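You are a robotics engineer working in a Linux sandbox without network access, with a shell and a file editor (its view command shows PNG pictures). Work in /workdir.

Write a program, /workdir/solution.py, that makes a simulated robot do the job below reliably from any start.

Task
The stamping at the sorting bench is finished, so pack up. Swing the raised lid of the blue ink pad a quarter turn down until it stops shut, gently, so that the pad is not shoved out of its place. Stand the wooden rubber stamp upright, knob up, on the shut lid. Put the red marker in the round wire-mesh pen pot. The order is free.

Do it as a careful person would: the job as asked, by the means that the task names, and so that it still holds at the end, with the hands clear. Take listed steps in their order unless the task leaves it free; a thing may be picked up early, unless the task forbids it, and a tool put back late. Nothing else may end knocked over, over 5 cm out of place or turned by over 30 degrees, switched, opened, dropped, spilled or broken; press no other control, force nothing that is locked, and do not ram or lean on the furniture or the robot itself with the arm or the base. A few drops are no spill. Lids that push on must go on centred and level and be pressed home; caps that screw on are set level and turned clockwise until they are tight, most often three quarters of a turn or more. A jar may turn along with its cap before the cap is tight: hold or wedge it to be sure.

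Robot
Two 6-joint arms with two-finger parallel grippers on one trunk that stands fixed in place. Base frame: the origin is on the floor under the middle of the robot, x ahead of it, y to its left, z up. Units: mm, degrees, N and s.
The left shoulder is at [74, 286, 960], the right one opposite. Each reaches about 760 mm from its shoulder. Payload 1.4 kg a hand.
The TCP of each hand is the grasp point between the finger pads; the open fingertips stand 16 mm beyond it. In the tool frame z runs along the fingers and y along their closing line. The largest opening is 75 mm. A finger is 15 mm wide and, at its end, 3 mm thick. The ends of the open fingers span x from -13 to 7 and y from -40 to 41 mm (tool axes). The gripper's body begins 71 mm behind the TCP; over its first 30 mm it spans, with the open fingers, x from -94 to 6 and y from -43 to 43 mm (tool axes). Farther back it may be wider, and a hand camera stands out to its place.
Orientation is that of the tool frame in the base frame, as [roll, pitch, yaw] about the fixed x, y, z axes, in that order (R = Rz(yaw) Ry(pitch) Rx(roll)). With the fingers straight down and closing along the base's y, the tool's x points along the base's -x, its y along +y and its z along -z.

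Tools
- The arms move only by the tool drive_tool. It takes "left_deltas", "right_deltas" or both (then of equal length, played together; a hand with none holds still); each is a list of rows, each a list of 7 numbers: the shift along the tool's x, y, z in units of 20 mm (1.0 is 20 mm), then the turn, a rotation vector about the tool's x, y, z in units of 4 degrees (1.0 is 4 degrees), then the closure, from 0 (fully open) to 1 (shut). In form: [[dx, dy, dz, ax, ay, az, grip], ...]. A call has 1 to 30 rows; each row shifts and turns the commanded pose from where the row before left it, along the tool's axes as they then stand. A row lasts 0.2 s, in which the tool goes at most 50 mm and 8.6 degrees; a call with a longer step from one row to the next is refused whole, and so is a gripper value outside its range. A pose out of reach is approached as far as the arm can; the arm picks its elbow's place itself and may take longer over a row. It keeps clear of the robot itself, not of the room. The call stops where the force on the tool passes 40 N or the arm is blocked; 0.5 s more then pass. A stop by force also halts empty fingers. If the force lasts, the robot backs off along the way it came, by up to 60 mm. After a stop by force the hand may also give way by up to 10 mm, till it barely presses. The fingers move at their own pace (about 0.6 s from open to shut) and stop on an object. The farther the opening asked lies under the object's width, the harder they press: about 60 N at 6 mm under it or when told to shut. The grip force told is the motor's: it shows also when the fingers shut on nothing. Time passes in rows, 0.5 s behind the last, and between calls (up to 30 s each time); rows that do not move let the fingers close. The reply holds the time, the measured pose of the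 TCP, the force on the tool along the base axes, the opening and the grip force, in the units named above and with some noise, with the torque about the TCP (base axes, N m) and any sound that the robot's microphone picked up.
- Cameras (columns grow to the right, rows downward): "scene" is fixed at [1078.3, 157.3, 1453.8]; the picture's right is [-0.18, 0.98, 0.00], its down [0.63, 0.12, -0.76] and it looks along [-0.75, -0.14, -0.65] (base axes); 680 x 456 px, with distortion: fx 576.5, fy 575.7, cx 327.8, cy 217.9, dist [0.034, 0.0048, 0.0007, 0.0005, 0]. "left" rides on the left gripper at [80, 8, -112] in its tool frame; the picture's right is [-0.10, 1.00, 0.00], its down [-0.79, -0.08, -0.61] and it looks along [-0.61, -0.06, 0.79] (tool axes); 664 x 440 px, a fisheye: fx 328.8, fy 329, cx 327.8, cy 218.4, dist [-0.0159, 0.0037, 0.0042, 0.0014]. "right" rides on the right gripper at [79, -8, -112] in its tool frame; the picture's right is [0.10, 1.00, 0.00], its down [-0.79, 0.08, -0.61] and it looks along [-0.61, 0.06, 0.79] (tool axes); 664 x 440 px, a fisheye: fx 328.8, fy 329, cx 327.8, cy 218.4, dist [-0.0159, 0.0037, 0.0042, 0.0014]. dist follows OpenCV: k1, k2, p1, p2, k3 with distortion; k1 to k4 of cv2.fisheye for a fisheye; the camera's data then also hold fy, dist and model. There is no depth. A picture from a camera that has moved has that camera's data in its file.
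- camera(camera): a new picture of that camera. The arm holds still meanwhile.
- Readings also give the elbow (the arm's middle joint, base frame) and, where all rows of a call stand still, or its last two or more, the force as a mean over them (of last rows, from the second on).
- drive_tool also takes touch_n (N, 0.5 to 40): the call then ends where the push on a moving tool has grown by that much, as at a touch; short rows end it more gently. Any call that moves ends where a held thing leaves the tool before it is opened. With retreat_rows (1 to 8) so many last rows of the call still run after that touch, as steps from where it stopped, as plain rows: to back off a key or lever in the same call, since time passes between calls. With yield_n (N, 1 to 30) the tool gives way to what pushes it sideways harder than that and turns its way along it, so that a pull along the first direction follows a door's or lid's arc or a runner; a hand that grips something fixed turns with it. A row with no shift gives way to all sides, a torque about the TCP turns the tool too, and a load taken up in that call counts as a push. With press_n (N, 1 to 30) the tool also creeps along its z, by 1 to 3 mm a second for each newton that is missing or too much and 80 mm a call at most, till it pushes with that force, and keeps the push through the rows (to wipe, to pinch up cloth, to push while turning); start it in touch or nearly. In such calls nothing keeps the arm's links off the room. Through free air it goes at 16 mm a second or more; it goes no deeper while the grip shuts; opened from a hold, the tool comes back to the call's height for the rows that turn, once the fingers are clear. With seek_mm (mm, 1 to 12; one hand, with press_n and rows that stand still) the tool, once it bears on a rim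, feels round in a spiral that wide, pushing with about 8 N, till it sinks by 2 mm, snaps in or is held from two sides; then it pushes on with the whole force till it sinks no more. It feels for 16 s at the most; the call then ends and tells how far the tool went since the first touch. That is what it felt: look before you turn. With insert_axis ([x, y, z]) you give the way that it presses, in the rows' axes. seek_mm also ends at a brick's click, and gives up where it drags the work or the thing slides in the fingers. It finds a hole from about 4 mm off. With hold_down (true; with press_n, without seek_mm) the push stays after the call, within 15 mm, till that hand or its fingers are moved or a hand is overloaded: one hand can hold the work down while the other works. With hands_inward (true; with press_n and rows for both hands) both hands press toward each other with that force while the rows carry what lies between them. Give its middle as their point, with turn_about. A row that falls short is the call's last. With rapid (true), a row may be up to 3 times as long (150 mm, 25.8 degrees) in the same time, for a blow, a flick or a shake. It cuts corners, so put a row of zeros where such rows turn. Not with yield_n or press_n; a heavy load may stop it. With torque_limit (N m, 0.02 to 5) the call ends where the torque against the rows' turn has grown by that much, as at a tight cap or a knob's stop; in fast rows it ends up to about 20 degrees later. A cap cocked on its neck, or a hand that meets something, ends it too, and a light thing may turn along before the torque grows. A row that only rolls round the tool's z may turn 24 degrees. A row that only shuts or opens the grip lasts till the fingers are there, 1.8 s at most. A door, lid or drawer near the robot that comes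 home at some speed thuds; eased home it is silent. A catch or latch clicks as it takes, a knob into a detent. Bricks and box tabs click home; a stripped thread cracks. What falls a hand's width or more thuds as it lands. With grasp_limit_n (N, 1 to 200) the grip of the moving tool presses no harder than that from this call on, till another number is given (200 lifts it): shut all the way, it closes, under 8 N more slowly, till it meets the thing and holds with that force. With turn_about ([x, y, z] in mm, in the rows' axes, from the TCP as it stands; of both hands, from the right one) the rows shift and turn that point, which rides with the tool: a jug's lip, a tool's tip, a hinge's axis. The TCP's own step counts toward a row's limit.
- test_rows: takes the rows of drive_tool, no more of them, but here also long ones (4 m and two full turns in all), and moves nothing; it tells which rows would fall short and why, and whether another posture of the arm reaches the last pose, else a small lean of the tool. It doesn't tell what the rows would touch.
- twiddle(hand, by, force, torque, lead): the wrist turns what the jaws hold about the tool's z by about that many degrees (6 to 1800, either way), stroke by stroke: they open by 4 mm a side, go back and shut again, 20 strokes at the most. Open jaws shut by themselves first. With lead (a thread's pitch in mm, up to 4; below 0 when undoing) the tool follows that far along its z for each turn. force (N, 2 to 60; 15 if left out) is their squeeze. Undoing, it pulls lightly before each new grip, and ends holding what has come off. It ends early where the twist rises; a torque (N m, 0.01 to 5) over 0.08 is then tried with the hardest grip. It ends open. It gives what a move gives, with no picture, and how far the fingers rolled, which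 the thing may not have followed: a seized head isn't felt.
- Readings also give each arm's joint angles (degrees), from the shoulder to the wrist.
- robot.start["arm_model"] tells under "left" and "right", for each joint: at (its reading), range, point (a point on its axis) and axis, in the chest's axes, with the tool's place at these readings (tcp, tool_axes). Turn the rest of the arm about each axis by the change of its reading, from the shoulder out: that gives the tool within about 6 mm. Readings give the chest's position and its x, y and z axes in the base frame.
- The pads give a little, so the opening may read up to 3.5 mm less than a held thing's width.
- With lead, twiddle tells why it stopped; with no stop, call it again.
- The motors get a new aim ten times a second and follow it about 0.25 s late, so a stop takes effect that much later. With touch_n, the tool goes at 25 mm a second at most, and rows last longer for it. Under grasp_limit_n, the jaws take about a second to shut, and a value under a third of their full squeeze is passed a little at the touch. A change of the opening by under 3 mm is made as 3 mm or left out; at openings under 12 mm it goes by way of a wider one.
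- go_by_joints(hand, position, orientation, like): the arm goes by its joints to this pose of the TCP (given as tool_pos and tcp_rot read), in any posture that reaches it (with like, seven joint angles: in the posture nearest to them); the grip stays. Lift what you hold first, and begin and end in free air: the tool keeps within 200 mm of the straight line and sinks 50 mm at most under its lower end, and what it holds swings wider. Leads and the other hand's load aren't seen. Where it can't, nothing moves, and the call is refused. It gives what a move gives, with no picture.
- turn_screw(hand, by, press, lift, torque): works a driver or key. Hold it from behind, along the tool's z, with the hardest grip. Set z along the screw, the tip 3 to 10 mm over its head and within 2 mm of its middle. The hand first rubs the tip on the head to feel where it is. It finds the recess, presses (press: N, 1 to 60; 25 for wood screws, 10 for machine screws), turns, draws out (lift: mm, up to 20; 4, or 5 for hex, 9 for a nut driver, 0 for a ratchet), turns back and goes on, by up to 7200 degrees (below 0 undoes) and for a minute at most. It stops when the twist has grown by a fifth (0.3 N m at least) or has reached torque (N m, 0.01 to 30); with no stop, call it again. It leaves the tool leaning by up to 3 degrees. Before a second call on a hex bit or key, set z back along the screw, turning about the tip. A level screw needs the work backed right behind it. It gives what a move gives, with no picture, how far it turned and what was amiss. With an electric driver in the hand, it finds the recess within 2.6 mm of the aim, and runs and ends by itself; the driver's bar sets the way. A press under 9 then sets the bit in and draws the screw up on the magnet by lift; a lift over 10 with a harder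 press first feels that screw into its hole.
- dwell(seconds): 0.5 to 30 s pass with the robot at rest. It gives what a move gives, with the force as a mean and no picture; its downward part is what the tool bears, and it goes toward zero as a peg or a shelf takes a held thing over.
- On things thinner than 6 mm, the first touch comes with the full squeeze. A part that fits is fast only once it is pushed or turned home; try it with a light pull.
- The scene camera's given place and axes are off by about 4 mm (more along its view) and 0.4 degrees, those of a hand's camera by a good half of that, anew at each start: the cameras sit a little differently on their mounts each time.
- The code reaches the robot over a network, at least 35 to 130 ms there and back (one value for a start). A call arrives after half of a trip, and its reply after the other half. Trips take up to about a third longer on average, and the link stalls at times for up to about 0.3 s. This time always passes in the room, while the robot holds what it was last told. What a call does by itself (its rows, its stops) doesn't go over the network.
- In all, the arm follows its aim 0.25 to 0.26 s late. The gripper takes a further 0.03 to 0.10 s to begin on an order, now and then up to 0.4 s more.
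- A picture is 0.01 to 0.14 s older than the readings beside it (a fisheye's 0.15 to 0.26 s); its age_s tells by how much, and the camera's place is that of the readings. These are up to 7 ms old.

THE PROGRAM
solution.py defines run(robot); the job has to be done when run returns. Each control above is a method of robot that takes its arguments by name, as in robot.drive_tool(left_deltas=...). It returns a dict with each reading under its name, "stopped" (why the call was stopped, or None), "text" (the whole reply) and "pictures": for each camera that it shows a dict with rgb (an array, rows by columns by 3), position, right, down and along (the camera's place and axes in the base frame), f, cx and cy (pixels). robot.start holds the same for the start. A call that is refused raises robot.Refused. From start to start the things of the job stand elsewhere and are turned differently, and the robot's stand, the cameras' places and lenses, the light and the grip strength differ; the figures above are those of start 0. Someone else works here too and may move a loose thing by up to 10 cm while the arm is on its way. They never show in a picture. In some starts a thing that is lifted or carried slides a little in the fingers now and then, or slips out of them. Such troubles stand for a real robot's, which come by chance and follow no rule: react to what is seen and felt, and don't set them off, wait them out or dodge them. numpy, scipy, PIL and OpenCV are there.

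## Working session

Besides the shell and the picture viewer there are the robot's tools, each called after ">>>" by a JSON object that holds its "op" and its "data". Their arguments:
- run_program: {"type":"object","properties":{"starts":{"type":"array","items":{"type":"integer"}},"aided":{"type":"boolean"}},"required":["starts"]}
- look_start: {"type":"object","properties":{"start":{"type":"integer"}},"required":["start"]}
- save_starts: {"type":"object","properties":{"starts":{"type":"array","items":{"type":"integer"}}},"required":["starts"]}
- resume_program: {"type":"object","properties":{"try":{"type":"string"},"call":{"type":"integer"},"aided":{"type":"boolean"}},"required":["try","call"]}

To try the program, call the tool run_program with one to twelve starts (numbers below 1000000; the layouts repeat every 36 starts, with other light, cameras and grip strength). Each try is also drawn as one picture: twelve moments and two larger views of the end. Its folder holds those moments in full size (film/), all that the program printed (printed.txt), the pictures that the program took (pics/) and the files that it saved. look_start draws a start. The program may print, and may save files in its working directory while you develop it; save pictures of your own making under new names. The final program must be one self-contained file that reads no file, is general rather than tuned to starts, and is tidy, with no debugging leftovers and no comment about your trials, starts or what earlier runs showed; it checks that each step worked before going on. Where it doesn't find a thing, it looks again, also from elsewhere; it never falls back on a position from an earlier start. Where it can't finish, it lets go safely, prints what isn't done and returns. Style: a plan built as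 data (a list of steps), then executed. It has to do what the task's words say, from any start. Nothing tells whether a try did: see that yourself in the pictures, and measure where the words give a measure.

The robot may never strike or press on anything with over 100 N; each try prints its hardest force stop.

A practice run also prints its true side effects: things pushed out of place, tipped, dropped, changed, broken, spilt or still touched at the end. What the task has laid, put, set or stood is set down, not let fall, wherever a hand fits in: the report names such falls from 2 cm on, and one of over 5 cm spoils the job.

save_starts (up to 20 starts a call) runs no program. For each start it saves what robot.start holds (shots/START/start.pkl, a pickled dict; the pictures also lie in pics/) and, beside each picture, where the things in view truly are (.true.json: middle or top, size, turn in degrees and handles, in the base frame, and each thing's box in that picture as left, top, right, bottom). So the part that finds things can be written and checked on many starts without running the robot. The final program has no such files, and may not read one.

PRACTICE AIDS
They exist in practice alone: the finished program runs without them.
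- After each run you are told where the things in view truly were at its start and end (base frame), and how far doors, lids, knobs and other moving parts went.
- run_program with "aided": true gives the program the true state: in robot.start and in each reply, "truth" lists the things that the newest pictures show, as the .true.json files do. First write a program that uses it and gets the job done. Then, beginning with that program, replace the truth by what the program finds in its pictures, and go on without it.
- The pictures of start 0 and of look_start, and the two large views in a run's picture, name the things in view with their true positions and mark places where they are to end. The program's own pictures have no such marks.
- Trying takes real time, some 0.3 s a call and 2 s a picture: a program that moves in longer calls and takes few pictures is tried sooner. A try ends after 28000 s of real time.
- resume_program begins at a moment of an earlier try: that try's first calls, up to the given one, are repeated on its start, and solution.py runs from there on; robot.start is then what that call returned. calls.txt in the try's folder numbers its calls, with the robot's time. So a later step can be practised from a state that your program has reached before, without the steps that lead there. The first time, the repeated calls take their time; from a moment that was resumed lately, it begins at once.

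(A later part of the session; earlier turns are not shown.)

```bash
cd /workdir; cat src/c_view.py; cat src/d_arm.py
```

```text
# ---------------------------------------------------------------- finding things in a picture

class Sighting(namedtuple("Sighting", "shape pose score tilt sag", defaults=(1.0, np.eye(3), 0.0))):
    """Where a thing was seen and how well, and how much the hand that saw it was tilted and too low."""

    @property
    def place(self):
        return self.pose.outer(self.shape.key_spot)

    def offset(self, other):
        """How far apart two sightings are; a turn counts as far as it moves the thing's ends."""
        yaw, period = turn_vector(self.pose.axes @ other.pose.axes.T)[2], 360 if self.shape.yaws[-1] > 180 else 180
        turned = abs((yaw + period / 2) % period - period / 2) * (len(self.shape.yaws) > 1)
        return np.linalg.norm(self.place - other.place) + np.radians(turned) * self.shape.span

    def matches(self, other, within=25):
        return self.shape is other.shape and self.offset(other) < within

    def turned_like(self, other):
        """A thing that looks the same after a half turn is taken to face the way it did before."""
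        flip = self.shape.yaws[-1] < 180 and self.pose.axes[:, 0] @ other.pose.axes[:, 0] < 0
        return self._replace(pose=self.pose @ Pose(np.zeros(3), turn(Z, 180 * flip)))

    def is_part_of(self, flat):
        """Half of a pad that lies flat open may pass for a shut one,
        or for one whose lid stands, most easily on the same hinge."""
        hinge, own_hinge = (pad.pose.outer(Pad.HALF_WIDTH * Y) for pad in (flat, self))
        needed = flat.score * (1.15 if np.linalg.norm(own_hinge - hinge) < 40 else 0.92)
        doubtful = self.shape is SHUT_PAD or (self.shape is OPEN_PAD and self.score < needed)
        return doubtful and np.linalg.norm(self.place - hinge) < 70

    def overlaps(self, other):
        middles = other.pose.inner(self.pose.outer(self.shape.balls[:, :3]))
        return other.shape.solids[0].distance(middles).min() <= 0


def best_first(sightings):
    return sorted(sightings, key=lambda sighting: -sighting.score)


def camera_pose(picture):
    axes = np.column_stack([picture["right"], picture["down"], picture["along"]])
    return Pose(picture["position"], Rotation.from_matrix(axes).as_matrix())


def colour_maps(rgb):
    """How much each pixel looks like each of the COLOURS."""
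    r, g, b = cv2.split(cv2.GaussianBlur(rgb, (0, 0), 0.8))
    warm, light = (r - b) / (r + b + 10), (r + g + b) / 3
    redness = (r - g) / (r + g + 10)
    cloth = abs(warm + 0.42) <= max(0.2, np.percentile(abs(warm + 0.42), 2))
    blueness, glow = warm / np.median(warm[cloth]), np.log2((light + 1) / np.median(light[cloth] + 1))
    tin, red = ramp(-warm, -0.1, 0.0), ramp(redness, 0.08, 0.2) * ramp((g - b) / (r + 10), 0.2, 0.1)
    brown = ramp(warm, 0.05, 0.15) * ramp(redness, -0.03, 0.01) * ramp(redness, 0.36, 0.26)
    lid, glare = ramp(blueness, 0.03, 0.15) * ramp(glow + 0.8 * blueness, 0.85, 1.1), ramp(b, 225, 245)
    return [brown * ramp(g - b, 0, 6) * ramp(r, 45, 75),
            red * ramp(warm, 0.03, 0.14),
            red,
            ramp(light, 60, 110) * ramp(abs(warm), 0.25, 0.15),
            ramp(abs(warm), 0.26, 0.14) * ramp(light, 150, 115) * ramp(redness, 0.2, 0.1),
            tin,
            tin * (0.3 + 0.7 * ramp(blueness, 0.75, 0.55) * ramp(glow + 1.5 * blueness, 1.5, 1.2)),
            tin * np.maximum(0.3 + 0.7 * lid, 0.7 * glare),
            np.full_like(light, 0.65),
            ramp(-warm, 0.04, 0.14)]


def edge_maps(rgb, cloth):
    """For each direction, how much each pixel lies on a straight edge, measured against the cloth's own mottle."""
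    smooth = cv2.GaussianBlur(np.sqrt(rgb + 10), (0, 0), 0.7)
    gx, gy = cv2.Scharr(smooth, -1, 1, 0), cv2.Scharr(smooth, -1, 0, 1)
    mottle = np.vstack([gx[cloth], gy[cloth]]) if cloth.sum() > 2000 else gx.reshape(-1, 3)
    size = np.linalg.norm(mottle, axis=1)
    mottle = mottle[size <= np.percentile(size, 85)]
    spread = mottle.T @ mottle / len(mottle)
    whiten = np.linalg.inv(np.linalg.cholesky(spread + (0.03 * np.trace(spread) + 1e-6) * np.eye(3))).astype(np.float32)
    gx, gy = gx @ whiten.T, gy @ whiten.T
    v, u = np.mgrid[-6:7, -6:7]
    maps = []
    for angle in np.arange(EDGE_BINS) * np.pi / EDGE_BINS:
        c, s = float(np.cos(angle)), float(np.sin(angle))
        line = np.exp(-(u * c + v * s) ** 2 / 18 - (v * c - u * s) ** 2 / 0.4).astype(np.float32)
        line /= line.sum()
        across = np.square(cv2.filter2D(gy * c - gx * s, -1, line)) @ np.ones(3, np.float32)
        along = cv2.filter2D(np.square(gx * c + gy * s) @ np.ones(3, np.float32), -1, line)
        maps.append(across / (cv2.dilate(across, np.ones((3, 3))) + 2 * along + 6))
    return maps


class Lens:
    """A camera at a pose, and the parts of its picture in which it can't see the bench."""

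    def __init__(self, picture, camera):
        self.picture, self.camera = picture, camera
        self.blind = np.ones(picture["rgb"].shape[:2], bool)
        self.blind[2:-2, 2:-2] = False
        if picture["model"] == "fisheye":
            v, u = np.indices(self.blind.shape)
            self.blind |= np.hypot(u - picture["cx"], v - picture["cy"]) > 1.04 * picture["f"]

    def project(self, points):
        p = self.picture
        x, y, z = np.moveaxis(self.camera.inner(points).astype(np.float32), -1, 0)
        k = [float(value) for value in p["dist"]]
        if p["model"] == "fisheye":
            radius = np.sqrt(x * x + y * y) + 1e-6
            angle = np.arctan2(radius, z)
            s = angle * angle
            scale = angle * (1 + s * (k[0] + s * (k[1] + s * (k[2] + s * k[3])))) / radius
            x, y = x * scale, y * scale
        else:
            z = np.maximum(z, 1)
            x, y = np.clip(x / z, -2, 2), np.clip(y / z, -2, 2)
            s = x * x + y * y
            scale = 1 + s * (k[0] + s * (k[1] + s * k[4]))
            x, y = (x * scale + 2 * k[2] * x * y + k[3] * (s + 2 * x * x),
                    y * scale + 2 * k[3] * x * y + k[2] * (s + 2 * y * y))
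        return p["cx"] + p["f"] * x, p["cy"] + p["fy"] * y

    def pixels(self, points):
        u, v = self.project(points)
        height, width = self.blind.shape
        return np.clip(v + 0.5, 0, height - 1).astype(int), np.clip(u + 0.5, 0, width - 1).astype(int)

    def pixels_per_mm(self, point):
        return self.picture["f"] / np.linalg.norm(point - self.camera.at)

    def sees(self, points):
        return ~self.blind[self.pixels(points)]

    def hull_mask(self, points):
        corners = cv2.convexHull(np.column_stack(self.project(points)).astype(np.int32))
        return cv2.fillConvexPoly(np.zeros(self.blind.shape, np.uint8), corners, 1) > 0

    def hide_hulls(self, hulls):
        for points in hulls:
            self.blind |= self.hull_mask(points)

    def hide_balls(self, balls):
        mask = np.zeros(self.blind.shape, np.uint8)
        for ball, u, v in zip(balls, *self.project(balls[:, :3])):
            if self.camera.inner(ball[:3])[2] > ball[3]:
                cv2.circle(mask, (int(u), int(v)), int(ball[3] * self.pixels_per_mm(ball[:3])), 1, -1)
        self.blind |= mask > 0

    def white_balance(self, grey_part, tint):
        """Gains for red, green and blue that give a grey part of the robot the tint it has in ordinary light."""
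        pixels = self.picture["rgb"][self.hull_mask(grey_part) & ~self.blind]
        gains = tint / pixels[np.argsort(pixels.sum(1))[len(pixels) * 3 // 10:len(pixels) * 9 // 10]].mean(0)
        return gains / gains.min()


class View(Lens):
    """A picture with the evidence for edges and colours in it."""
    UNSEEN, NO_EVIDENCE = np.array([0.2] * EDGE_BINS + [0.8] * len(COLOURS)), 0.2 * 0.8 ** 2

    def __init__(self, picture):
        super().__init__(picture, camera_pose(picture))
        self.tcp, self.likeliest = None, np.zeros(6)
        rgb = np.asarray(picture["rgb"], np.float32)
        colours = colour_maps(rgb)
        self.maps = np.stack(edge_maps(rgb, colours[-1] > 0.9) + colours)

    def mount(self, arm):
        """Put the camera where the hand is believed to be. Fits will lean back a little toward the plain reading."""
        self.camera, self.tcp = arm.pose @ arm.camera, arm.pose.at
        self.likeliest = 0.35 * np.array([0, 0, 0, *turn_vector(arm.tilt)[:2], -arm.sag])

    def held_still(self):
        """The same picture, for fits that take the camera's pose as it stands."""
        view = copy(self)
        view.tcp, view.likeliest = None, np.zeros(6)
        return view

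    def evidence(self, reach):
        """The maps with each edge spread over so many pixels to either side, and neutral where the camera is blind."""
        maps, reach = self.maps.copy(), round(reach)
        maps[:, self.blind] = self.UNSEEN[:, None]
        for edges in maps[:EDGE_BINS * (reach > 0)]:
            disc = cv2.getStructuringElement(cv2.MORPH_ELLIPSE, (2 * reach + 1,) * 2)
            edges[:] = cv2.GaussianBlur(cv2.dilate(edges, disc), (0, 0), reach / 2)
        return maps

    def share_seen(self, shape, pose):
        outline = pose.outer(shape.template(pose.inner(self.camera.at), 6).points)
        return np.mean(self.sees(outline) & ~CROSSBEAM.covers(self.camera.at, outline, False))

    def merit(self, sighting):
        """A sighting counts for less where part of the thing is out of sight."""
        return sighting.score * self.share_seen(sighting.shape, sighting.pose)

    def area(self, colour, outline):
        """About how many square millimetres of a colour show within an outline."""
        return self.maps[colour][self.hull_mask(outline) & ~self.blind].sum() / self.pixels_per_mm(outline.mean(0)) ** 2

    def scorer(self, shape, pose, step, maps):
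        """A function that rates poses near this one: the mean edge evidence, scaled down where colours are amiss."""
        template = shape.template(pose.inner(self.camera.at), step)
        u0, v0 = self.project(pose.outer(template.points))
        u1, v1 = self.project(pose.outer(template.points + template.tangents))
        bins = np.rint(np.arctan2(v1 - v0, u1 - u0) * EDGE_BINS / np.pi).astype(int) % EDGE_BINS
        weights = np.hypot(u1 - u0, v1 - v0)
        points, layers = np.vstack([template.points, template.spots]), np.concatenate([bins, template.colours])

        def rate(poses):
            values = maps[(layers, *self.pixels(poses.outer(points)))]
            return values[:, :len(bins)] @ weights / (weights.sum() + 1e-6) * values[:, len(bins):].mean(1) ** 2

        return rate

    def candidates(self, shape, middle, radius, count):
        """The best few distinct (x, y, yaw) on a coarse grid, for the thing at rest."""
        line = np.arange(-radius, radius + 1, 5.0)
        spots = np.stack(np.meshgrid(middle[0] + line, middle[1] + line, [BENCH_Z]), -1).reshape(-1, 3)
        key = self.pixels(spots + shape.rest.outer(shape.key_spot))
        coloured = cv2.dilate(self.maps[shape.key_colour] * ~self.blind, np.ones((5, 5)))[key] > 0.5
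        distances = np.hypot(*(spots - middle)[:, :2].T)
        near = distances < np.where(self.blind[key], 60, 20)
        spots = spots[(coloured | near) & (distances <= radius) & on_near_bench(spots)]
        if not len(spots):
            return []
        scale = self.pixels_per_mm(np.median(spots, axis=0))
        maps = self.evidence(3 * scale)
        tiles = np.floor(spots[:, :2] * scale / (0.25 * self.picture["f"])) @ [1, 1000]
        scores = np.zeros((len(spots), len(shape.yaws)))
        for tile, (i, yaw) in product(np.unique(tiles), enumerate(shape.yaws)):
            poses = Pose(spots[tiles == tile], turn(Z, yaw)) @ shape.rest
            scores[tiles == tile, i] = self.scorer(shape, Pose(poses.at.mean(0), poses.axes[0]), 12, maps)(poses)
        best = []
        while len(best) < count and scores.max() > 0.05:
            i, j = np.unravel_index(scores.argmax(), scores.shape)
            best.append((*spots[i, :2], shape.yaws[j]))
            alike = np.cos(np.radians(shape.yaws - shape.yaws[j])) > 0.9
            scores[np.ix_(np.linalg.norm(spots - spots[i], axis=1) < 11, alike)] = 0
        return best

    def fit(self, shape, poses_of, spread, doubt, reaches, likeliest=0.0):
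        """Climb to the best parameters by the cross-entropy method; doubt is each one's prior deviation.
        The score is 0 for no evidence at all, and 1 for a fair match of the part that is in sight."""
        random = np.random.default_rng(0)
        mean, root = np.zeros(len(spread)), np.diag(spread)
        for maps in reaches:
            rate = self.scorer(shape, poses_of(mean[None])[0], 3.5, maps)
            for _ in range(6):
                tries = mean + random.normal(size=(90, len(mean))) @ root
                unlikely = 0.006 * np.square((tries - likeliest) / doubt).sum(1)
                elite = tries[np.argsort(rate(poses_of(tries)) - unlikely)[-14:]]
                root = np.linalg.cholesky(0.5 * root.T @ root + 0.5 * (elite - mean).T @ (elite - mean) / len(elite)).T
                mean = elite.mean(0)
        poses = poses_of(mean[None])
        share = max(self.share_seen(shape, poses[0]), 0.65)
        return mean, float(rate(poses)[0] - self.NO_EVIDENCE) / (shape.fair - self.NO_EVIDENCE) / share

    def refine(self, shape, x, y, yaw, reaches):
        """Fit the thing at rest. A hand's camera is not quite where it is read, so fit its tilt and height too."""
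        eye, pivot = self.camera.at, shape.rest.outer(shape.key_spot)[2] * Z
        tcp, loose = (eye, 0.05) if self.tcp is None else (self.tcp, 1.0)

        def frames(p):
            tilt = Rotation.from_rotvec(p[:, 3:5] @ [X, Y], degrees=True).as_matrix()
            up, sight = tilt[:, :, 2], np.array([x, y, BENCH_Z]) + pivot + p[:, :2] @ [X, Y] - eye
            depth = (up @ (tcp - eye) - (tcp[2] - BENCH_Z - pivot[2] - p[:, 5])) / np.sum(up * sight, axis=1)
            return tilt, Pose(eye + depth[:, None] * sight - tilt @ pivot, tilt @ turn(Z, yaw + p[:, 2])) @ shape.rest

        best, score = self.fit(shape, lambda p: frames(p)[1], [3, 3, 4, 2 * loose, 2 * loose, 3 * loose],
                               [99, 99, 99, 3 * loose, 3 * loose, 5 * loose], reaches, self.likeliest)
        tilt, pose = (item[0] for item in frames(best[None]))
        if shape is FLAT_PAD and score > 0.5:
            lying, standing = (self.edge_evidence(LidSides(form), pose, 1.0) for form in (FLAT_PAD, OPEN_PAD))
            score *= 0.4 + 0.6 * ramp(lying - standing, -0.05, 0.12)
        levelled = Pose(tcp + (pose.at - tcp) @ tilt - best[5] * Z, tilt.T @ pose.axes)
        return Sighting(shape, levelled, score, tilt.T, best[5])

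    def find(self, shape, middle, radius, *guesses):
        """Sightings of the thing within a radius of a place, the best first."""
        candidates = [*guesses, *self.candidates(shape, np.array(middle, float), radius, 6 if radius < 200 else 9)]
        if not candidates:
            return []
        scale = self.pixels_per_mm(np.array([*candidates[0][:2], BENCH_Z]))
< truncated lines 282-339 >
...s[CLOTH] = 1
        doubt = np.array([4, 2, 5, 2, 10, 2])

        def slipped(p):
            return Pose(p[:, :3], Rotation.from_rotvec(p[:, 3:], degrees=True).as_matrix()) @ grasped

        unmoved = self.fit(shape, lambda p: hand @ slipped(p), np.ones(6), np.full(6, 2), reaches[1:])[1]
        fits = [self.fit(shape, lambda p: hand @ slipped(p), doubt * scale, doubt, reaches) for scale in (0.5, 1, 2)]
        score, best = max(((score - 0.04 * np.square(p / doubt).sum(), p) for p, score in fits), key=lambda fit: fit[0])
        return slipped(best[None])[0] if score > max(unmoved + 0.25, 0.9) else grasped


def on_near_bench(points):
    sideways = abs(points[..., 1]) - 300
    return (np.hypot(points[..., 0] - 60, sideways) < 760) & (points[..., 0] > -50)


# ---------------------------------------------------------------- the arms

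OPEN, FULL_GRIP = 75.0, 200
# The corners of the shut fingertips, and the ways in which the fingers' flanks run up from them.
FINGERTIP = np.array(list(product([7, -8], [3, -3], [16])), float)
FLANKS = np.array([[7, 0, -36], [-34, 0, -36], [0, 12, -36], [0, -12, -36]], float)
# Balls (x, y, z, radius) in the tool frame. A finger's y counts from its inner face; its first few are its tip.
FINGER_BALLS = np.array([[2, 2, 11, 5], [-4, 2, 10, 5], [-3, 3, 0, 9], [-8, 4, -15, 14], [-7, 8, -34, 15],
                         [-28, 6, -36, 13], [-8, 11, -57, 17], [-36, 10, -56, 15], [-60, 9, -58, 14],
                         [-83, 9, -60, 13]], float)
TIP_BALLS = 4
HAND_BALLS = np.array([*product([-18, -44, -70], [-24, 24], [-86], [24]), [-44, 0, -120, 32], [-44, 0, -166, 34],
                       [10, 0, -123, 10], [35, 0, -123, 10], [60, 0, -123, 12], [89, 0, -123, 24]], float)
FINGER_HULL = np.array([[9, -1, 18], [9, 5, 18], [-10, -1, 16],
                        [8, 23, -55], [8, 25, -65], [8, -1, -65], [-60, -1, -65]], float)
PALM_HULL = np.array(list(product([2, -94], [-46, 0, 46], [-69, -101])), float)
PALM_FACE, PALM_TINT = np.array(list(product([-4, -80], [-36, 36], [-72, -95])), float), np.array([1.08, 1, 0.89])


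class Setback(Exception):
    """A step didn't go as planned; it may be tried again."""


def hand_axes(heading, pitch, roll=0.0):
    """Fingers down, leaning by pitch toward the heading; with no roll they close along a level line."""
    return turn(Z, heading) @ turn(Y, -np.asarray(pitch, float)) @ np.diag([-1.0, 1, -1]) @ turn(Z, roll)


def both_fingers(points, opening):
    mirrored = [points.copy(), points.copy()]
    for finger, side in zip(mirrored, (1, -1)):
        finger[:, 1] = side * (finger[:, 1] + opening / 2)
    return mirrored


def carried(poses, balls):
    middles = poses.outer(balls[:, :3])
    return np.concatenate([middles, np.broadcast_to(balls[:, 3:], (*middles.shape[:-1], 1))], axis=-1)


class Load(namedtuple("Load", "origin grasped pose")):
    """A thing in the hand: where it lay, its pose in the hand when it was grasped, and now."""

    @property
    def shape(self):
        return self.origin.shape

    @property
    def balls(self):
        return carried(self.pose, self.shape.balls)

    def sweep(self, down):
        """Balls that hold it all the way, were it to pivot between the fingers until it hangs in a given direction."""
        swing = np.angle((down @ [1j, 0, 1]) / (self.balls.mean(0) @ [1j, 0, 1, 0]), deg=True)
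        return carried(Pose(np.zeros(3), turn(Y, np.linspace(0, swing, 7))), self.balls).reshape(-1, 4)


class Linkage:
    """An arm's kinematics: a yaw, three parallel pitch joints, then the wrist's yaw and roll."""
    JOINTS = [0, 1, 3, 4, 5, 6]
    SQUARE = np.array([0, 0, 90, 0, 90, 0.0])
    # Near the ends of the wrist's yaw, its roll falls into line with its pitch and the arm would flip.
    MARGINS = np.outer([0, 0, 0, 0, 8, 0], [1, -1])

    def __init__(self, start, side):
        model = start["arm_model"][side]
        chest = Pose(start["chest position"], np.transpose(start["chest axes"]))
        self.zero, self.range = np.array(model["at"])[self.JOINTS], np.array(model["range"])[self.JOINTS] + self.MARGINS
        self.points = chest.outer(np.array(model["point"])[self.JOINTS])
        self.axes = np.array(model["axis"])[self.JOINTS] @ chest.axes.T
        self.tool = chest @ Pose(model["tcp"], Rotation.from_matrix(np.transpose(model["tool_axes"])).as_matrix())
        self.tool, self.points, self.axes = self.forward(self.SQUARE)
        self.zero = self.SQUARE
        self.wrist = np.array([*self.points[4, :2], self.points[5, 2]])

    def forward(self, angles):
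        """The tool's pose, and each joint's point and axis."""
        moved, points, axes = ORIGIN, [], []
        for point, axis, angle in zip(self.points, self.axes, np.moveaxis(angles - self.zero, -1, 0)):
            rotation = turn(axis, angle)
            moved = moved @ Pose(point - rotation @ point, rotation)
            points.append(moved.outer(point))
            axes.append(moved.axes @ axis)
        return moved @ self.tool, np.stack(points, -2), np.stack(axes, -2)

    def inverse(self, poses):
        """Joint angles for tool poses, and by how many degrees they stay inside their ranges."""
        moved = poses @ self.tool.inverse()
        x, y, z = np.moveaxis(moved.outer(self.wrist) - self.points[0], -1, 0)
        yaw = np.degrees(np.arctan2(y, x))
        m = turn(Z, -yaw) @ moved.axes
        pitch = np.arctan2(-m[..., 2, 0], m[..., 0, 0])
        swing, roll = np.arcsin(np.clip(m[..., 1, 0], -1, 1)), np.arctan2(-m[..., 1, 2], m[..., 1, 1])
        shoulder, upper, fore, hand = np.diff([*self.points[:4], self.wrist], axis=0) @ [1, 0, 1j]
        span = np.hypot(x, y) + 1j * z - shoulder - hand * np.exp(-1j * pitch)
        stretch_left = abs(upper) + abs(fore) - abs(span)
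        span *= 1 + np.minimum(stretch_left - 3, 0) / abs(span)
        cosine = (abs(span) ** 2 + abs(upper) ** 2 - abs(fore) ** 2) / (2 * abs(span) * abs(upper))
        elbow = abs(upper) * span / abs(span) * np.exp(1j * np.arccos(np.clip(cosine, -1, 1)))
        first, second = np.angle(upper / elbow), np.angle(fore / (span - elbow))
        turns = np.degrees(np.stack([np.radians(yaw), first, second - first, pitch - second, swing, roll], -1))
        angles = self.zero + turns * np.sign(np.sum(self.axes * [Z, Y, Y, Y, Z, X], axis=1))
        slack = np.minimum(angles - self.range[:, 0], self.range[:, 1] - angles).min(-1)
        return angles, np.where(abs(cosine) < 1, np.minimum(slack, 0.7 * (stretch_left - 8)), -90)

    def within_reach(self, poses, margin=0.5):
        """The same poses, or ones near by that the joints allow. The tool rather leans than leaves its place."""
        for _ in range(4):
            angles = np.clip(self.inverse(poses)[0], self.range[:, 0] + margin, self.range[:, 1] - margin)
            allowed = self.forward(angles)[0]
            poses = Pose(poses.at, allowed.axes)
        return allowed

    def balls(self, angles, opening):
        """Balls that hold the hand (fingertips first, camera last) and balls that hold the arm behind it."""
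        tool, points, axes = self.forward(angles)
        fingers = np.stack(both_fingers(FINGER_BALLS, opening), axis=1).reshape(-1, 4)
        motor = points[..., 4, :] + 25 * axes[..., 4, :] * np.sign(self.axes[4, 2])
        links = [points[..., i, :] * (1 - share) + points[..., i + 1, :] * share
                 for i in (1, 2) for share in (0.2, 0.4, 0.6, 0.8, 1)]
        middles = np.stack([*links, motor], -2)
        return carried(tool, np.vstack([fingers, HAND_BALLS])), np.insert(middles, 3, 42.0, axis=-1)


class Arm:
    """One arm: where it is read to be, where it is told to be, and what it holds."""

    def __init__(self, robot, side):
        self.robot, self.side, self.linkage = robot, side, Linkage(robot.start, side)
        self.base, self.picture = self.linkage.points[0], robot.start["pictures"][side]
        self.tilt, self.sag, self.opening, self.load, self.pressing = np.eye(3), 0.0, OPEN, None, False
        self.shunned = []  # Tool axes that have had their chance, each with a cost for using them again.
        self.read(robot.start)
        self.aim = self.reading
        self.camera = self.reading.inverse() @ camera_pose(self.picture)
        outward = 50 * np.sign(self.base[1])
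        self.home = Pose([*(self.base + 270 * turn(Z, outward) @ X)[:2], 1020], hand_axes(outward, 15))

    def read(self, reply):
        axes = Rotation.from_euler("xyz", reply[f"{self.side}_tcp_rot"], degrees=True).as_matrix()
        self.reading = Pose(reply[f"{self.side}_tool_pos"], axes)
        self.angles = np.array(reply[f"{self.side}_joint angles"])[Linkage.JOINTS]
        self.width, self.upthrust = reply[f"{self.side}_gripper_width"], reply[f"{self.side}_contact_force"][2]

    @property
    def pose(self):
        """The reading, set right by the tilt and sag that the hand's camera has shown."""
        return Pose(self.reading.at - self.sag * Z, self.tilt @ self.reading.axes)

    @property
    def parked(self):
        return np.linalg.norm(self.pose.at - self.home.at) < 45

    def as_read(self, poses):
        return Pose(poses.at + self.sag * Z, self.tilt.T @ poses.axes)

    def eased(self, pose):
        """A pose near by that keeps the joints a little off their ends."""
        read = self.linkage.within_reach(self.as_read(pose), 5)
        return Pose(read.at - self.sag * Z, self.tilt @ read.axes)

    def learn(self, sighting):
        self.tilt, self.sag = sighting.tilt @ self.tilt, self.sag + sighting.sag

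    def balls(self):
        balls = self.linkage.balls(self.angles, self.width)
        return np.vstack([*balls, carried(self.pose, self.load.balls)] if self.load else balls)

    def lens(self, opening, load=None):
        """The hand's camera in the tool frame, blind where the fingers and a load are in its way."""
        lens = Lens(self.picture, self.camera)
        lens.hide_hulls([*both_fingers(FINGER_HULL, opening), PALM_HULL])
        if load:
            lens.hide_balls(load.balls + [0, 0, 0, 2])
        return lens

    def drive(self, aims, openings=None, **options):
        """One row for each aim. Where the robot stops or falls short, its next rows count from where it has got to."""
        openings, fell_short = np.broadcast_to(self.opening if openings is None else openings, len(aims.at)), False
        for first in range(0, len(openings), 30):
            batch = range(first, min(first + 30, len(openings)))
            steps = [(aims[i - 1] if i else self.aim).inverse() @ aims[i] for i in batch]
            rows = [[*step.at / 20, *turn_vector(step.axes) / 4, 1 - openings[i] / OPEN]
                    for i, step in zip(batch, steps)]
            reply = self.robot.drive_tool(**{f"{self.side}_deltas": np.array(rows).tolist()}, **options)
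            self.read(reply)
            self.aim, self.opening = aims[batch[-1]], float(openings[batch[-1]])
            trouble, fell_short = reply["stopped"], fell_short or any("out of reach" in key for key in reply)
            if trouble or fell_short:
                self.aim = self.reading
            elif separation(self.reading, self.aim) > 50 and not self.pressing:
                trouble = "it lags far behind"
                self.relax()
            if self.load and self.width < 5:
                trouble, self.load = f"the {self.load.shape.name} slipped out", None
            if trouble:
                raise Setback(f"the {self.side} arm stopped short: {trouble}")

    def follow(self, path, speed, opening=None):
        """Take the aim along a fine path, at most speed mm a row, easing in and out."""
        path = Pose.join(self.aim, path)
        steps = path[:-1].inverse() @ path[1:]
        sizes = np.maximum(np.linalg.norm(steps.at, axis=1) / speed, angle_between(steps, ORIGIN) / 5)
        clock = np.concatenate([[0], np.cumsum(sizes + 1e-6)])
        count = int(np.ceil(1.3 * clock[-1]))
        time = np.arange(1, count + 1) / count
        progress = time - 0.3 * np.sin(2 * np.pi * time) / (2 * np.pi)
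        marks = np.interp(clock[-1] * progress, clock, np.arange(len(clock)))
        before = np.minimum(marks.astype(int), len(sizes) - 1)
        aims = Pose.join(*(path[i].toward(path[i + 1], [mark - i]) for i, mark in zip(before, marks)))
        self.drive(self.linkage.within_reach(aims), opening)

    def aim_for(self, poses):
        """The aims that bring the hand to poses near by, given how it trails its aim now."""
        return Pose(poses.at + self.aim.at - self.pose.at, poses.axes @ self.pose.axes.T @ self.aim.axes)

    def line(self, target, speed=15, opening=None):
        self.follow(self.aim_for(target), speed, opening)

    def settle(self, target, within):
        """Go to a pose near by, and make up for the joints' friction until the reading is there."""
        for _ in range(6):
            self.line(target)
            if self.reading.at[2] - self.aim.at[2] > 24:
                self.relax()
                raise Setback(f"the {self.side} hand has come down on something")
            if np.linalg.norm(self.pose.at - target.at) < within or np.linalg.norm(self.reading.at - self.aim.at) > 27:
                break
        if np.hypot(*(self.pose.at - target.at)[:2]) > 12:
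            raise Setback(f"the {self.side} hand can't get to its place")

    def lower(self, touch, beyond, push=6):
        """Go down in short steps to where the hand or its load should touch, and at most so far beyond.
        Where it stays behind its aim, take the pressure off and tell how much higher than foreseen that is."""
        free, sinking = 0.0, True
        while (height := self.pose.at[2] - touch.at[2]) > -beyond:
            step = np.clip(height / 3, 3, 8)
            aside = np.clip(0.5 * (touch.at - self.pose.at), -step / 2, step / 2) * [1, 1, 0] * (sinking and height > 3)
            self.line(self.pose.shifted(aside - step * Z), 8)
            trail, sinking = self.reading.at[2] - self.aim.at[2], height - (self.pose.at[2] - touch.at[2]) > 0.6 * step
            if sinking:
                free = trail
            elif trail > max(free, 8) + push or (trail > free + 3 and self.upthrust > 12):
                height = self.pose.at[2] - touch.at[2]
                self.line(self.pose.shifted((trail - 3) * Z), 8)
                return height
        return -np.inf

    def relax(self):
        """Bring the aim back to where the hand is."""
        self.pressing = True
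        try:
            self.follow(self.reading, np.clip(separation(self.reading, self.aim) / 12, 8, 35))
        finally:
            self.pressing = False

    def grip(self, opening, rows, **options):
        """Move the fingers over so many rows, and give them time to get there."""
        openings = [*np.linspace(self.opening, opening, rows + 1)[1:], opening]
        self.drive(Pose.join(*[self.aim] * len(openings)), openings, **options)
```

```bash
cd /workdir; cat show.py; cat devlog.py; cat exp27.py; cat exp26.py; cat t_105.py; cat replay.py
```

```text
"""show.py RUN:START moves [from to] | views [n,...] [scale] | finds"""
from dev import *
import glob, lib
def load(run):
    return pickle.load(open('/workdir/runs/%03d_start%s'%(int(run.split(':')[0]),run.split(':')[1])+'/log.pkl','rb'))
def pic(e):
    p=dict(e['picture']); p['rgb']=cv2.imdecode(p['rgb'],1); return p
def blind(e,p): return np.unpackbits(e['blind'])[:p['rgb'].shape[0]*p['rgb'].shape[1]].reshape(p['rgb'].shape[:2]).astype(bool)
def mkview(e,mask=True):
    p=pic(e); v=View(p)
    if 'camera' in e: v.camera=Pose(*e['camera']); v.likeliest=e['likeliest']
    v.tcp=e['tcp']
    if mask: v.blind=blind(e,p)
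    return v
def sg(x): return x and Sighting(getattr(lib,x[0]),Pose(*x[1]),*x[2:])
def seen_pose(tcp,s):
    """pose in the frame of the view's (uncorrected) camera"""
    if tcp is None: return s.pose
    return Pose(tcp+s.tilt.T@(s.pose.at+s.sag*Z-tcp),s.tilt.T@s.pose.axes)
def render(e,gain=1.3,marks=True):
    p=pic(e); im=np.clip(p['rgb'][:,:,::-1]*gain,0,255).astype(np.uint8).copy()
    if not marks: return im
    cs,_=cv2.findContours(blind(e,p).astype(np.uint8),cv2.RETR_LIST,cv2.CHAIN_APPROX_NONE); cv2.drawContours(im,cs,-1,(255,0,255),1)
    def dots(v,sh,pose,col):
        t=sh.template(pose.inner(v.camera.at),3.5)
        for a,b in zip(*v.project(pose.outer(t.points))): cv2.circle(im,(int(round(a)),int(round(b))),1,col,-1)
    for f in e['finds']:
        v=Lens(p,Pose(*f['camera']))
        if f['new']: s=sg(f['new']); dots(v,s.shape,seen_pose(f['tcp'],s),(0,255,0))
        elif f['old']: s=sg(f['old']); dots(v,s.shape,s.pose,(0,0,255))
    for side,a in e['arms'].items():
        if a['load']: dots(Lens(p,Pose(*e['camera'])),getattr(lib,a['load'][0]),Pose(*a['pose'])@Pose(*a['load'][1]),(0,255,255))
    return im
def tr(e): return {t['name']:t for t in e['truth'] or []} if not isinstance(e['truth'],dict) else e['truth']
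np.set_printoptions(legacy="1.25")
if __name__=='__main__':
    L=load(sys.argv[1])
    if sys.argv[2]=='moves':
        lo,hi=(map(int,sys.argv[3:5]) if len(sys.argv)>3 else (0,9999))
        for m in L['moves']:
            if lo<=m['n']<=hi:
                R=Rotation.from_euler('xyz',m['rot'],degrees=True).as_matrix()
                print(m['n'],m['t'],m['side'][0],m['rows'],'/'.join(m['where'][-3:]),m['pos'],'lag',(m['pos']-m['aim'][0]).round(1).tolist(),f"{np.linalg.norm(turn_vector(R@m['aim'][1].T)):.1f}",'F',np.round(m['F']).astype(int).tolist(),'w',m['w'],m['stopped'] or '',m['extra'] or '')
    elif sys.argv[2]=='finds':
        lo,hi=(map(int,sys.argv[3:5]) if len(sys.argv)>3 else (0,9999))
        for e in L['views']:
            if lo<=e['n']<=hi:
                for f in e['finds']:
                    best={}
                    for x in f['all']: best[x[0]]=max(best.get(x[0],-9),x[2])
                    s=sg(f['new'])
                    print(e['n'],e['cam'],'/'.join(e['where'][-2:]),f['kind'][5:],f['old'] and f['old'][0],'share',f['share'] and round(f['share'],2),'->',s and (f['new'][0],s.place.round().astype(int).tolist(),round(s.score,2),'tilt',round(np.linalg.norm(turn_vector(s.tilt)),1),'sag',round(s.sag,1)),'off',f['offset'] and round(f['offset']),{k:round(v,2) for k,v in best.items()},e['notes'] or '')
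    else:
        ns=eval(sys.argv[3]) if len(sys.argv)>3 and sys.argv[3] else None
        E=[e for e in L['views'] if ns is None or e['n'] in ns]
        sc=float(sys.argv[4]) if len(sys.argv)>4 else (0.5 if len(E)>9 else 0.75 if len(E)>4 else 1)
        sheet([render(e,marks=sys.argv[2]=='views') for e in E],'v/s.png',cols=4 if sc<=0.5 else 3 if sc<1 else 2,scale=sc,labels=[f"{e['n']} {e['cam']} {(e['where'] or [''])[-1]}" for e in E]); print([e['n'] for e in E])


# ======== development only
import pickle, time, traceback, sys
LOG = dict(views=[], moves=[], notes=[])
def _pp(p): return (np.array(p.at), np.array(p.axes))
def _sn(shape): return [k for k in 'OPEN_PAD LEANING_PAD FLAT_PAD SHUT_PAD MARKER POT FULL_POT STAMP STAMP_ON_LID STAMP_ON_SIDE STAMP_ON_END'.split() if globals()[k] is shape][0]
def _where(): return [f.name for f in traceback.extract_stack() if f.name in Job.__dict__ or f.name in ('lower', 'settle', 'grip')]
def _sg(s): return s and (_sn(s.shape), _pp(s.pose), s.score, s.tilt, s.sag)
class _Spy:
    def __init__(s, robot):
        s.robot, s.start, s.Refused, s.n, s.t = robot, robot.start, robot.Refused, 0, 0
        if len(s.start['pictures']) < 3: s.start = dict(s.start, pictures={c: s.camera(camera=c)['pictures'][c] for c in ('left', 'right', 'scene')})
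    def camera(s, **k):
        s.n += 1; r = s.robot.camera(**k); s.last = r; s.t = r.get('t', s.t); return r
    def drive_tool(s, **k):
        s.n += 1; r = s.robot.drive_tool(**k); s.t = r['t']
        side = 'left' if 'left_deltas' in k else 'right'
        a = [x for x in JOB.arms if x.side == side][0]; aim = a.aim
        for row in k[side + '_deltas']: aim = aim @ Pose(np.array(row[:3]) * 20, Rotation.from_rotvec(np.array(row[3:6]) * 4, degrees=True).as_matrix())
        LOG['moves'].append(dict(n=s.n, t=r['t'], side=side, aim=_pp(aim), rows=len(k[side + '_deltas']), pos=r[side + '_tool_pos'], rot=r[side + '_tcp_rot'], F=r[side + '_contact_force'], T=r[side + '_wrist_torque'],
            w=r[side + '_gripper_width'], g=r[side + '_grasp_force'], q=r[side + '_joint angles'], stopped=r['stopped'], where=_where(),
            extra={k: v for k, v in r.items() if not k.startswith(('left_', 'right_', 'right joints', 'left joints', 'chest')) and k not in ('text', 't', 'stopped', 'truth', 'pictures')}))
        return r
    def __getattr__(s, n): return getattr(s.robot, n)
_init = Job.__init__
def _i(self, robot):
    global JOB; JOB = self; _init(self, robot)
Job.__init__ = _i
_view = Job.view
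def _v(self, arm=None):
    v = _view(self, arm)
    p = dict(v.picture); p['rgb'] = cv2.imencode('.png', np.asarray(p['rgb'], np.uint8))[1]
    v.entry = dict(n=self.robot.n, t=self.robot.t, cam=arm.side if arm else 'scene', picture=p, tcp=v.tcp, camera=_pp(v.camera), likeliest=v.likeliest, blind=np.packbits(v.blind), truth=self.robot.last.get('truth'), finds=[], notes=[],
        arms={a.side: dict(reading=_pp(a.reading), pose=_pp(a.pose), tilt=a.tilt, sag=a.sag, width=a.width, angles=a.angles, load=a.load and (_sn(a.load.shape), _pp(a.load.pose), _pp(a.load.grasped))) for a in self.arms},
        things={n: _sg(s) for n, s in self.things.items()}, where=_where())
    LOG['views'].append(v.entry); return v
Job.view = _v
def _wrap(name):
    f = getattr(View, name)
    def w(self, *a):
        r = f(self, *a)
        if hasattr(self, 'entry'):
            if name == 'area': self.entry['notes'].append(f'area {r:.0f}')
            else:
                old = a[0] if name == 'find_again' else None
                self.entry['finds'].append(dict(kind=name, old=_sg(old), new=_sg(r[0] if name == 'find_any' and r else r or None), camera=_pp(self.camera), tcp=self.tcp, share=old and self.share_seen(old.shape, old.pose), offset=old and r and r.offset(old), all=self._all)); 
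        self._all = []
        return r
    setattr(View, name, w)
for _n in ('find_again', 'find_any', 'area'): _wrap(_n)
_find = View.find
def _f(self, *a):
    r = _find(self, *a); self._all = getattr(self, '_all', []) + [_sg(x) for x in r]; return r
View.find = _f
_settle = Arm.settle
def settle(self, target, within):
    try: _settle(self, target, within)
    finally: LOG.setdefault('settle', []).append((JOB.robot.n, _where(), self.pose.at - target.at, angle_between(self.pose, target)))
Arm.settle = settle
_lower = Arm.lower
def lower(self, *a, **k):
    r = _lower(self, *a, **k); LOG.setdefault('lower', []).append((JOB.robot.n, _where(), self.load and self.load.shape.name, r)); return r
Arm.lower = lower
_print = print
def print(*a):
    LOG['notes'].append((JOB.robot.n, JOB.robot.t, ' '.join(map(str, a)))); _print(f'#{JOB.robot.n} t{JOB.robot.t:.0f}', *a)
_run = run
def run(robot):
    try: _run(_Spy(robot))
    except Exception: traceback.print_exc(file=sys.stdout)
    finally: pickle.dump(LOG, open('log.pkl', 'wb'))
def _run(robot):
    job = Job(robot)
    job.attempt([PLAN[0].actions[0], (Job.shut_lid,)])
    job.view()
def _state(job):
    r = job.robot.robot.camera(camera='scene'); T = {t['name']: t for t in r['truth']}
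    p = T['ink pad']
    return np.array(p['centre']), p['yaw'], T.get('ink pad lid', {}).get('now'), p.get('tilt')
def _say(job, a, tag):
    b = _state(job); _print(tag, 'lid', b[2], 'pad', ((b[0] - a[0]) @ turn(Z, a[1])).round(), (b[1] - a[1] + 180) % 360 - 180, 'dist', np.linalg.norm(job.arm.reading.at - a[0]).round())
def _run(robot):
    job = Job(robot); arm = job.arm = min(job.arms, key=lambda a: a.width); arm.opening = 0.0
    a = _state(job)
    pad = Pose([*a[0][:2], BENCH_Z], turn(Z, a[1])); stance = Pose(np.zeros(3), arm.pose.axes)
    path = push_path(pad, stance, np.linspace(PUSH_START, 12, 24))
    _print('off', (arm.pose.at - path[0].at).round())
    aims = arm.aim_for(path.shifted(arm.pose.at - path[0].at))
    for i in range(1, LAST, 2):
        arm.drive(aims[i:i + 2]); _say(job, a, f'{PUSH_START - 5 * (i + 1)}')
LAST = 20
from show import *
import json
d='runs/091_start105/pics/'
def picture(f):
    p=json.load(open(d+f+'.json')); p['rgb']=cv2.imread(d+f+'.png')[:,:,::-1].copy(); return p
st=pickle.load(open('shots/33/start.pkl','rb'))
p0=picture('000_left')
class R: start=dict(st,pictures={**st['pictures'],'left':{**st['pictures']['left'],'rgb':p0['rgb']}})
arm=Arm(R,'left')
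gain=Lens(arm.picture,arm.camera).white_balance(PALM_FACE,PALM_TINT)
def view(f):
    p=picture(f); v=View({**p,'rgb':np.minimum(p['rgb']*gain,255)}); return v, v.camera@arm.camera.inverse()
v,hand=view('134_left')
mk=v.find(MARKER,[515,5,720],100)[0]
gs,_=marker_grasps(mk.pose); i=np.argmin(separation(gs,hand)); G=gs[i].inverse()@mk.pose; print(gain,mk.score,G.inner(np.zeros(3)),G.axes[:,2])
ims=[]
for f,s in (('073_left','072_scene'),('141_left','140_scene'),('146_left','145_scene'),('149_left','148_scene'),('171_left','170_scene'),('200_left','199_scene')):
    v,hand=view(f); H=v.find_held_marker(hand,G); print(f,turn_vector(H.axes@G.axes.T).round(),H.inner(np.zeros(3)).round())
    ps=picture(s); L=Lens(ps,camera_pose(ps)); im=ps['rgb'][:,:,::-1].copy()
    for a,b in zip(*L.project((hand@H).outer(np.outer(np.linspace(0,164.5,20),Z)))): cv2.circle(im,(int(a),int(b)),1,(0,255,255),-1)
    ims.append(im[60:,230:680])
    if f in('073_left','141_left'):
        v.tcp=hand.at; v.blind=arm.lens(13,Load(mk,G,H)).blind
        old=Sighting(POT,Pose([502,137,720.]))
        print('share',v.share_seen(POT,old.pose),[(x.place.round(),round(x.score,2),turn_vector(x.tilt).round()) for x in v.find(POT,old.place,130,(502,137,0))[:3]], hand.at)
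sheet(ims,'v/s.png',3,1.0)
L=load('092:105')
e=[e for e in L['views'] if e['where'][-2:]==['set_down','look'] and e['cam']!='scene'][0]
a=e['arms']['left']; old=sg(e['things']['pen pot']); print(e['n'],a['reading'][0],turn_vector(a['tilt']),a['sag'],old.place,[ (x['share'],x['new'][2],turn_vector(x['new'][3]).round(1)) for x in e['finds']])
for f in ('073_left','077_left','081_left'):
  for tilt in (turn_vector(a['tilt']),[0,0,0],[4,0,0],[0,4,0],[-4,0,0],[0,-4,0],[4,4,0]):
    v,hand=view(f); arm.reading=hand; arm.tilt=Rotation.from_rotvec(tilt,degrees=True).as_matrix(); arm.sag=a['sag']; v.mount(arm)
    H=v.find_held_marker(arm.pose,G); v.blind=arm.lens(13,Load(mk,G,H)).blind
    n=v.find_again(old,[POT]); print(f,np.round(tilt,1),round(v.share_seen(POT,old.pose),2),n and (n.place.round(),round(n.score,2),turn_vector(n.tilt).round(1)))
"""state(RUN:START, n): a Job as it stood after call n"""
from show import *
class Fake:
    def __init__(s, i): s.start = pickle.load(open(f'/workdir/shots/{i%36}/start.pkl','rb')); s.Refused = ValueError
def state(run, n):
    L = load(run); job = Job(Fake(int(run.split(':')[1])))
    e = ([e for e in L['views'] if e['n'] > n] + L['views'][-1:])[0]
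    for k, s in e['things'].items(): job.things[k] = sg(s)
    for a in job.arms:
        d = e['arms'][a.side]; a.tilt, a.sag, a.reading, a.width, a.angles = d['tilt'], d['sag'], Pose(*d['reading']), d['width'], d['angles']
        if d['load']: a.load = Load(Sighting(getattr(lib, d['load'][0]), ORIGIN), Pose(*d['load'][2]), Pose(*d['load'][1]))
        ms = [m for m in L['moves'] if m['side'] == a.side and m['n'] <= n]
        if ms:
            m = ms[-1]; a.read({f'{a.side}_tcp_rot': m['rot'], f'{a.side}_tool_pos': m['pos'], f'{a.side}_joint angles': m['q'], f'{a.side}_gripper_width': m['w'], f'{a.side}_contact_force': m['F']}); a.aim = Pose(*m['aim']); job.last = a if m['n'] == n else getattr(job, 'last', a)
    job.arm = job.last
    return job
```

```bash
cd /workdir; sed -n 275,345p src/c_view.py; grep -n "PUSH_\|def push" -n src/*.py; sed -n '/^def push_path/,/^def /p' src/e_plan.py; sed -n '/^class Pad/,/^class Marker/p' src/b_shapes.py; grep -n "_PAD" src/b_shapes.py
```

```text
    def find(self, shape, middle, radius, *guesses):
        """Sightings of the thing within a radius of a place, the best first."""
        candidates = [*guesses, *self.candidates(shape, np.array(middle, float), radius, 6 if radius < 200 else 9)]
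        if not candidates:
            return []
        scale = self.pixels_per_mm(np.array([*candidates[0][:2], BENCH_Z]))
        reaches = [self.evidence(mm * scale) for mm in (2.5, 1.0, 0)]
        found = [self.refine(shape, *candidate, reaches) for candidate in candidates]
        return best_first(new for new in found if np.hypot(*(new.place - middle)[:2]) < radius + 50)

    def find_any(self, shapes, middle, radius, *guesses):
        """The same for any of several forms. A lid that stands may also lean forward."""
        found = [new for shape in shapes for new in self.find(shape, middle, radius, *guesses)]
        if OPEN_PAD in shapes and all(new.score < 1.2 for new in found):
            found += [new._replace(shape=OPEN_PAD) for new in self.find(LEANING_PAD, middle, radius, *guesses)]
        flats = [new for new in found if new.shape is FLAT_PAD and new.score > 1]
        return best_first(new for new in found if not any(new.is_part_of(flat) for flat in flats))

    def find_again(self, old, shapes):
        """The best sighting near an earlier one, or None. It takes less to believe that the thing has stayed."""
        guess = (*old.place[:2], turn_vector(old.pose.axes @ old.shape.rest.axes.T)[2])
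        found = [new.turned_like(old) for new in self.find_any(shapes, old.place, 130, guess)]
        found = [new for new in found if new.score > (0.35 if new.matches(old) else 1)]
        merits = [new.score + 0.3 if new.offset(old) < 25 else self.merit(new) for new in found]
        return found[np.argmax(merits)] if found else None

    def edge_evidence(self, shape, pose, within):
        """How well a thing's edges show within so many mm, whatever glare does to its colours."""
        maps = self.evidence(min(within * self.pixels_per_mm(pose.outer(shape.key_spot)), 14))
        maps[EDGE_BINS:] = 1
        return self.scorer(shape, pose, 3.5, maps)(pose[None])[0]

    def find_held_marker(self, hand, grasped):
        """The marker stays in the plane between the fingers, where each of a fan of sight lines
        meets its white end, its red barrel or neither. That tells its pose even when it points at the camera.
        Red that also shows beside that plane belongs to the background."""
        eye, bearings = hand.inner(self.camera.at), np.arange(-56, -1, 0.25)
        fan = eye * [1, 0, 1] + 175 * turn(Y, bearings) @ Z + np.outer(range(-36, 37, 2), Y)[:, None]
        whites, reds = (self.maps[colour][self.pixels(hand.outer(fan))] for colour in (WHITE, SHADED_RED))
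        beside = cv2.blur(np.array([reds[:9].max(0), reds[-9:].max(0)]), (15, 1)).max(0)
        white, red = whites[14:-14].max(0), np.minimum(reds[14:-14].max(0), 1 - 0.8 * beside)
        swing, slide, shift = grid(np.arange(-135, 136, 1.5), range(-24, 25, 3), np.arange(-4.5, 5, 1.5))
        pivot, along = grasped.outer(grasped.inner(10 * Z)[2] * Z), grasped.axes[:, 2]
        slips = np.outer(slide, along) + np.outer(shift, np.cross(Y, along))
        poses = Pose(pivot, turn(Y, swing)) @ grasped.shifted(slips - pivot)
        ends = np.array([0, *Marker.BARREL, Marker.LENGTH])
        flank = (Marker.RADIUS - 0.5) * np.cross(Y, poses.axes[..., 2])
        edges = poses.outer(np.outer(ends, Z))[:, :, None] + np.stack([flank, -flank], 1)[:, None]
        x, _, z = np.moveaxis(edges - eye, -1, 0)
        corners = np.degrees(np.arctan2(x, z))
        corners = np.concatenate([corners[:, :-1], corners[:, 1:]], -1)
        met = (corners.min(-1, keepdims=True) < bearings) & (bearings < corners.max(-1, keepdims=True))
        level = poses.inverse().outer(eye)[:, 2:]
        nearest = np.where(met, abs(level - np.clip(level, ends[:-1], ends[1:]))[..., None], np.inf).argmin(1)
        evidence = (met[:, 0] & (nearest == 0)) @ (1.3 * white - 1) + (nearest == 1) @ (1.6 * red - 0.6)
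        return poses[np.argmax(evidence - abs(swing) / 12 - np.square(slide / 6) - np.square(shift / 2.5))]

    def find_held(self, shape, hand, grasped):
        """The pose in the hand of a thing that may have slid or swung between the fingers since it was grasped."""
        if shape is MARKER:
            return self.find_held_marker(hand, grasped)
        reaches = [self.evidence(reach) for reach in (9, 3, 0)]
        for maps in reaches:
            maps[CLOTH] = 1
        doubt = np.array([4, 2, 5, 2, 10, 2])

        def slipped(p):
            return Pose(p[:, :3], Rotation.from_rotvec(p[:, 3:], degrees=True).as_matrix()) @ grasped

        unmoved = self.fit(shape, lambda p: hand @ slipped(p), np.ones(6), np.full(6, 2), reaches[1:])[1]
src/e_plan.py:8:PUSH_RADIUS, PUSH_START, PUSH_PAUSES = 52.0, 127, (107, 87, 62)
src/e_plan.py:46:def push_stances(bearing, hinge):
src/e_plan.py:170:    def push(self):
src/e_plan.py:174:        path = push_path(pad.pose, stances, np.linspace(PUSH_START, 0, 6))
src/e_plan.py:284:def push_path(pad, stances, angles):
src/e_plan.py:287:    arc = pad.outer([0, Pad.HALF_WIDTH, Pad.TOP] + PUSH_RADIUS * (np.sin(angles) * Z - np.cos(angles) * Y))
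src/f_job.py:290:        self.face(Pad.name, arc([PUSH_START])[0].shifted(90 * Z))
src/f_job.py:293:        self.face(Pad.name, arc([PUSH_START])[0].shifted(55 * Z))
src/f_job.py:295:        self.travel(arc([PUSH_START])[0].shifted(50 * Z), 0.0)
src/f_job.py:297:        arm.settle(arc([PUSH_START])[0], 3)
src/f_job.py:299:        legs = [arm.aim_for(arc(np.linspace(*ends, 8))) for ends in pairwise((PUSH_START, *PUSH_PAUSES, 12))]
def push_path(pad, stances, angles):
    """Tool poses that take the shut fingertips over the back of the lid, for each stance and lid angle."""
    angles = np.radians(angles)[:, None]
    arc = pad.outer([0, Pad.HALF_WIDTH, Pad.TOP] + PUSH_RADIUS * (np.sin(angles) * Z - np.cos(angles) * Y))
    return tips_at(arc + stances.at[..., None, :], stances.axes[..., None, :, :])


def with_lid(angles):
class Pad:
    """The ink pad: origin under its middle, x along the hinge, the hinge at +y."""
    name = "ink pad"
    HALF_LENGTH, HALF_WIDTH, WIDTH, HINGE_Z, FELT_Z, TOP = 55.0, 36.0, 72.0, 8.0, 10.0, 15.0
    rest, key_spot, key_colour, span = ORIGIN, 8 * Z, TIN, 66.0
    balls = np.array(list(product([-48, -24, 0, 24, 48], [-29, 0, 29], [5], [9])), float)

    def __init__(self, lid_angle, lid_colour, fair):
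        self.lid_angle, self.lid_colour, self.fair = lid_angle, lid_colour, fair
        self.yaws = np.arange(0, 360 if lid_angle else 180, 7.5)
        a, b = self.HALF_LENGTH, self.HALF_WIDTH
        self.lid = Pose(np.array([0, b, self.HINGE_Z]), turn(X, -lid_angle))
        self.solids = [Box([-a, -b, 0], [a, b, self.TOP])] if not lid_angle else [
            Box([-a, -b, 5], [a, b, 7]),
            Box([5.5 - a, 4.5 - b, 8.8], [a - 5.5, b - 4.5, self.FELT_Z]),
            Box([0.5 - a, 0.5 - 2 * b, 0], [a - 0.5, -1, 7.5], self.lid)]

    def template(self, eye, step):
        face = np.array(list(product([-36, -12, 12, 36], [-18, 18], [self.FELT_Z])))
        lid = self.lid.outer(face - [0, self.HALF_WIDTH, 5])
        behind = 122 if self.lid_angle > 90 else 50
        around = [*product([-35, 35], [-50, behind], [0]), (-69, 0, 0), (69, 0, 0)]
        hidden = self.solids[-1].covers(eye, face, False)
        inside = [(FELT, face[~hidden]), (HIDDEN, face[hidden]), (self.lid_colour, lid[::2])]
        faces = inside if self.lid_angle else [(LID, lid)]
        return Template(*seen_outline(self.solids, eye, 2 * step, False), *painted(*faces, (CLOTH, around)))


class LidSides:
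    """The short edges of a pad's lid, which best tell one that lies flat open from one that stands."""
    key_spot = Pad.key_spot

    def __init__(self, pad):
        self.pad = pad

    def template(self, eye, step):
        whole = self.pad.template(eye, step)
        _, along, depth = self.pad.lid.inner(whole.points).T
        sides = (along < -16) & (abs(depth - 4) < 4.5) & (whole.tangents[:, 0] == 0)
        return whole._replace(points=whole.points[sides], tangents=whole.tangents[sides])


class Stamp:
    """The stamp: origin under its foot, z up to the knob, x along the block."""
    name = "rubber stamp"
    KNOB, KNOB_RADIUS = 60.5 * Z, 16.3
    key_spot, key_colour, span = 20 * Z, WOOD, 45.0
    solids = [Box([-30, -15, 3], [30, 15, 16]),
              Ball(KNOB, KNOB_RADIUS), Ball(47 * Z, 11), Ball(36 * Z, 7), Ball(25 * Z, 8)]
    balls = np.array([[0, 0, 60.5, 17], [0, 0, 36, 12], *product([-22, 0, 22], [-7, 7], [10], [10])], float)

    def __init__(self, rest, fair):
        self.rest, self.fair, self.upright = rest, fair, rest.axes[2, 2] > 0.99
        self.yaws = np.arange(0, 180 if self.upright else 360, 15.0)

    def template(self, eye, step):
        points, tangents = seen_outline(self.solids, eye, step, True)
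        middles = np.where(points[:, 2:] > 30, self.KNOB, 12 * Z)
        away = np.cross(tangents, unit(points - eye))
        around = points + 6 * unit(away * np.sum(away * (points - middles), axis=1, keepdims=True))
        around = around[points[:, 2] < 22]
        wood = [*product([-22, 22], [-8, 8], [16]), *product([-8, 8], [-8, 8], [61]), (0, 0, 40), (0, 0, 20)]
        return Template(points, tangents, *painted((WOOD, wood), (CLOTH, around[::max(1, len(around) // 6)])))


class Marker:
201:SHUT_PAD, OPEN_PAD, FLAT_PAD = PAD_FORMS = Pad(0.0, LID, 0.48), Pad(85.0, TIN, 0.42), Pad(180.0, LID, 0.40)
202:LEANING_PAD = Pad(73.0, TIN, 0.42)
```

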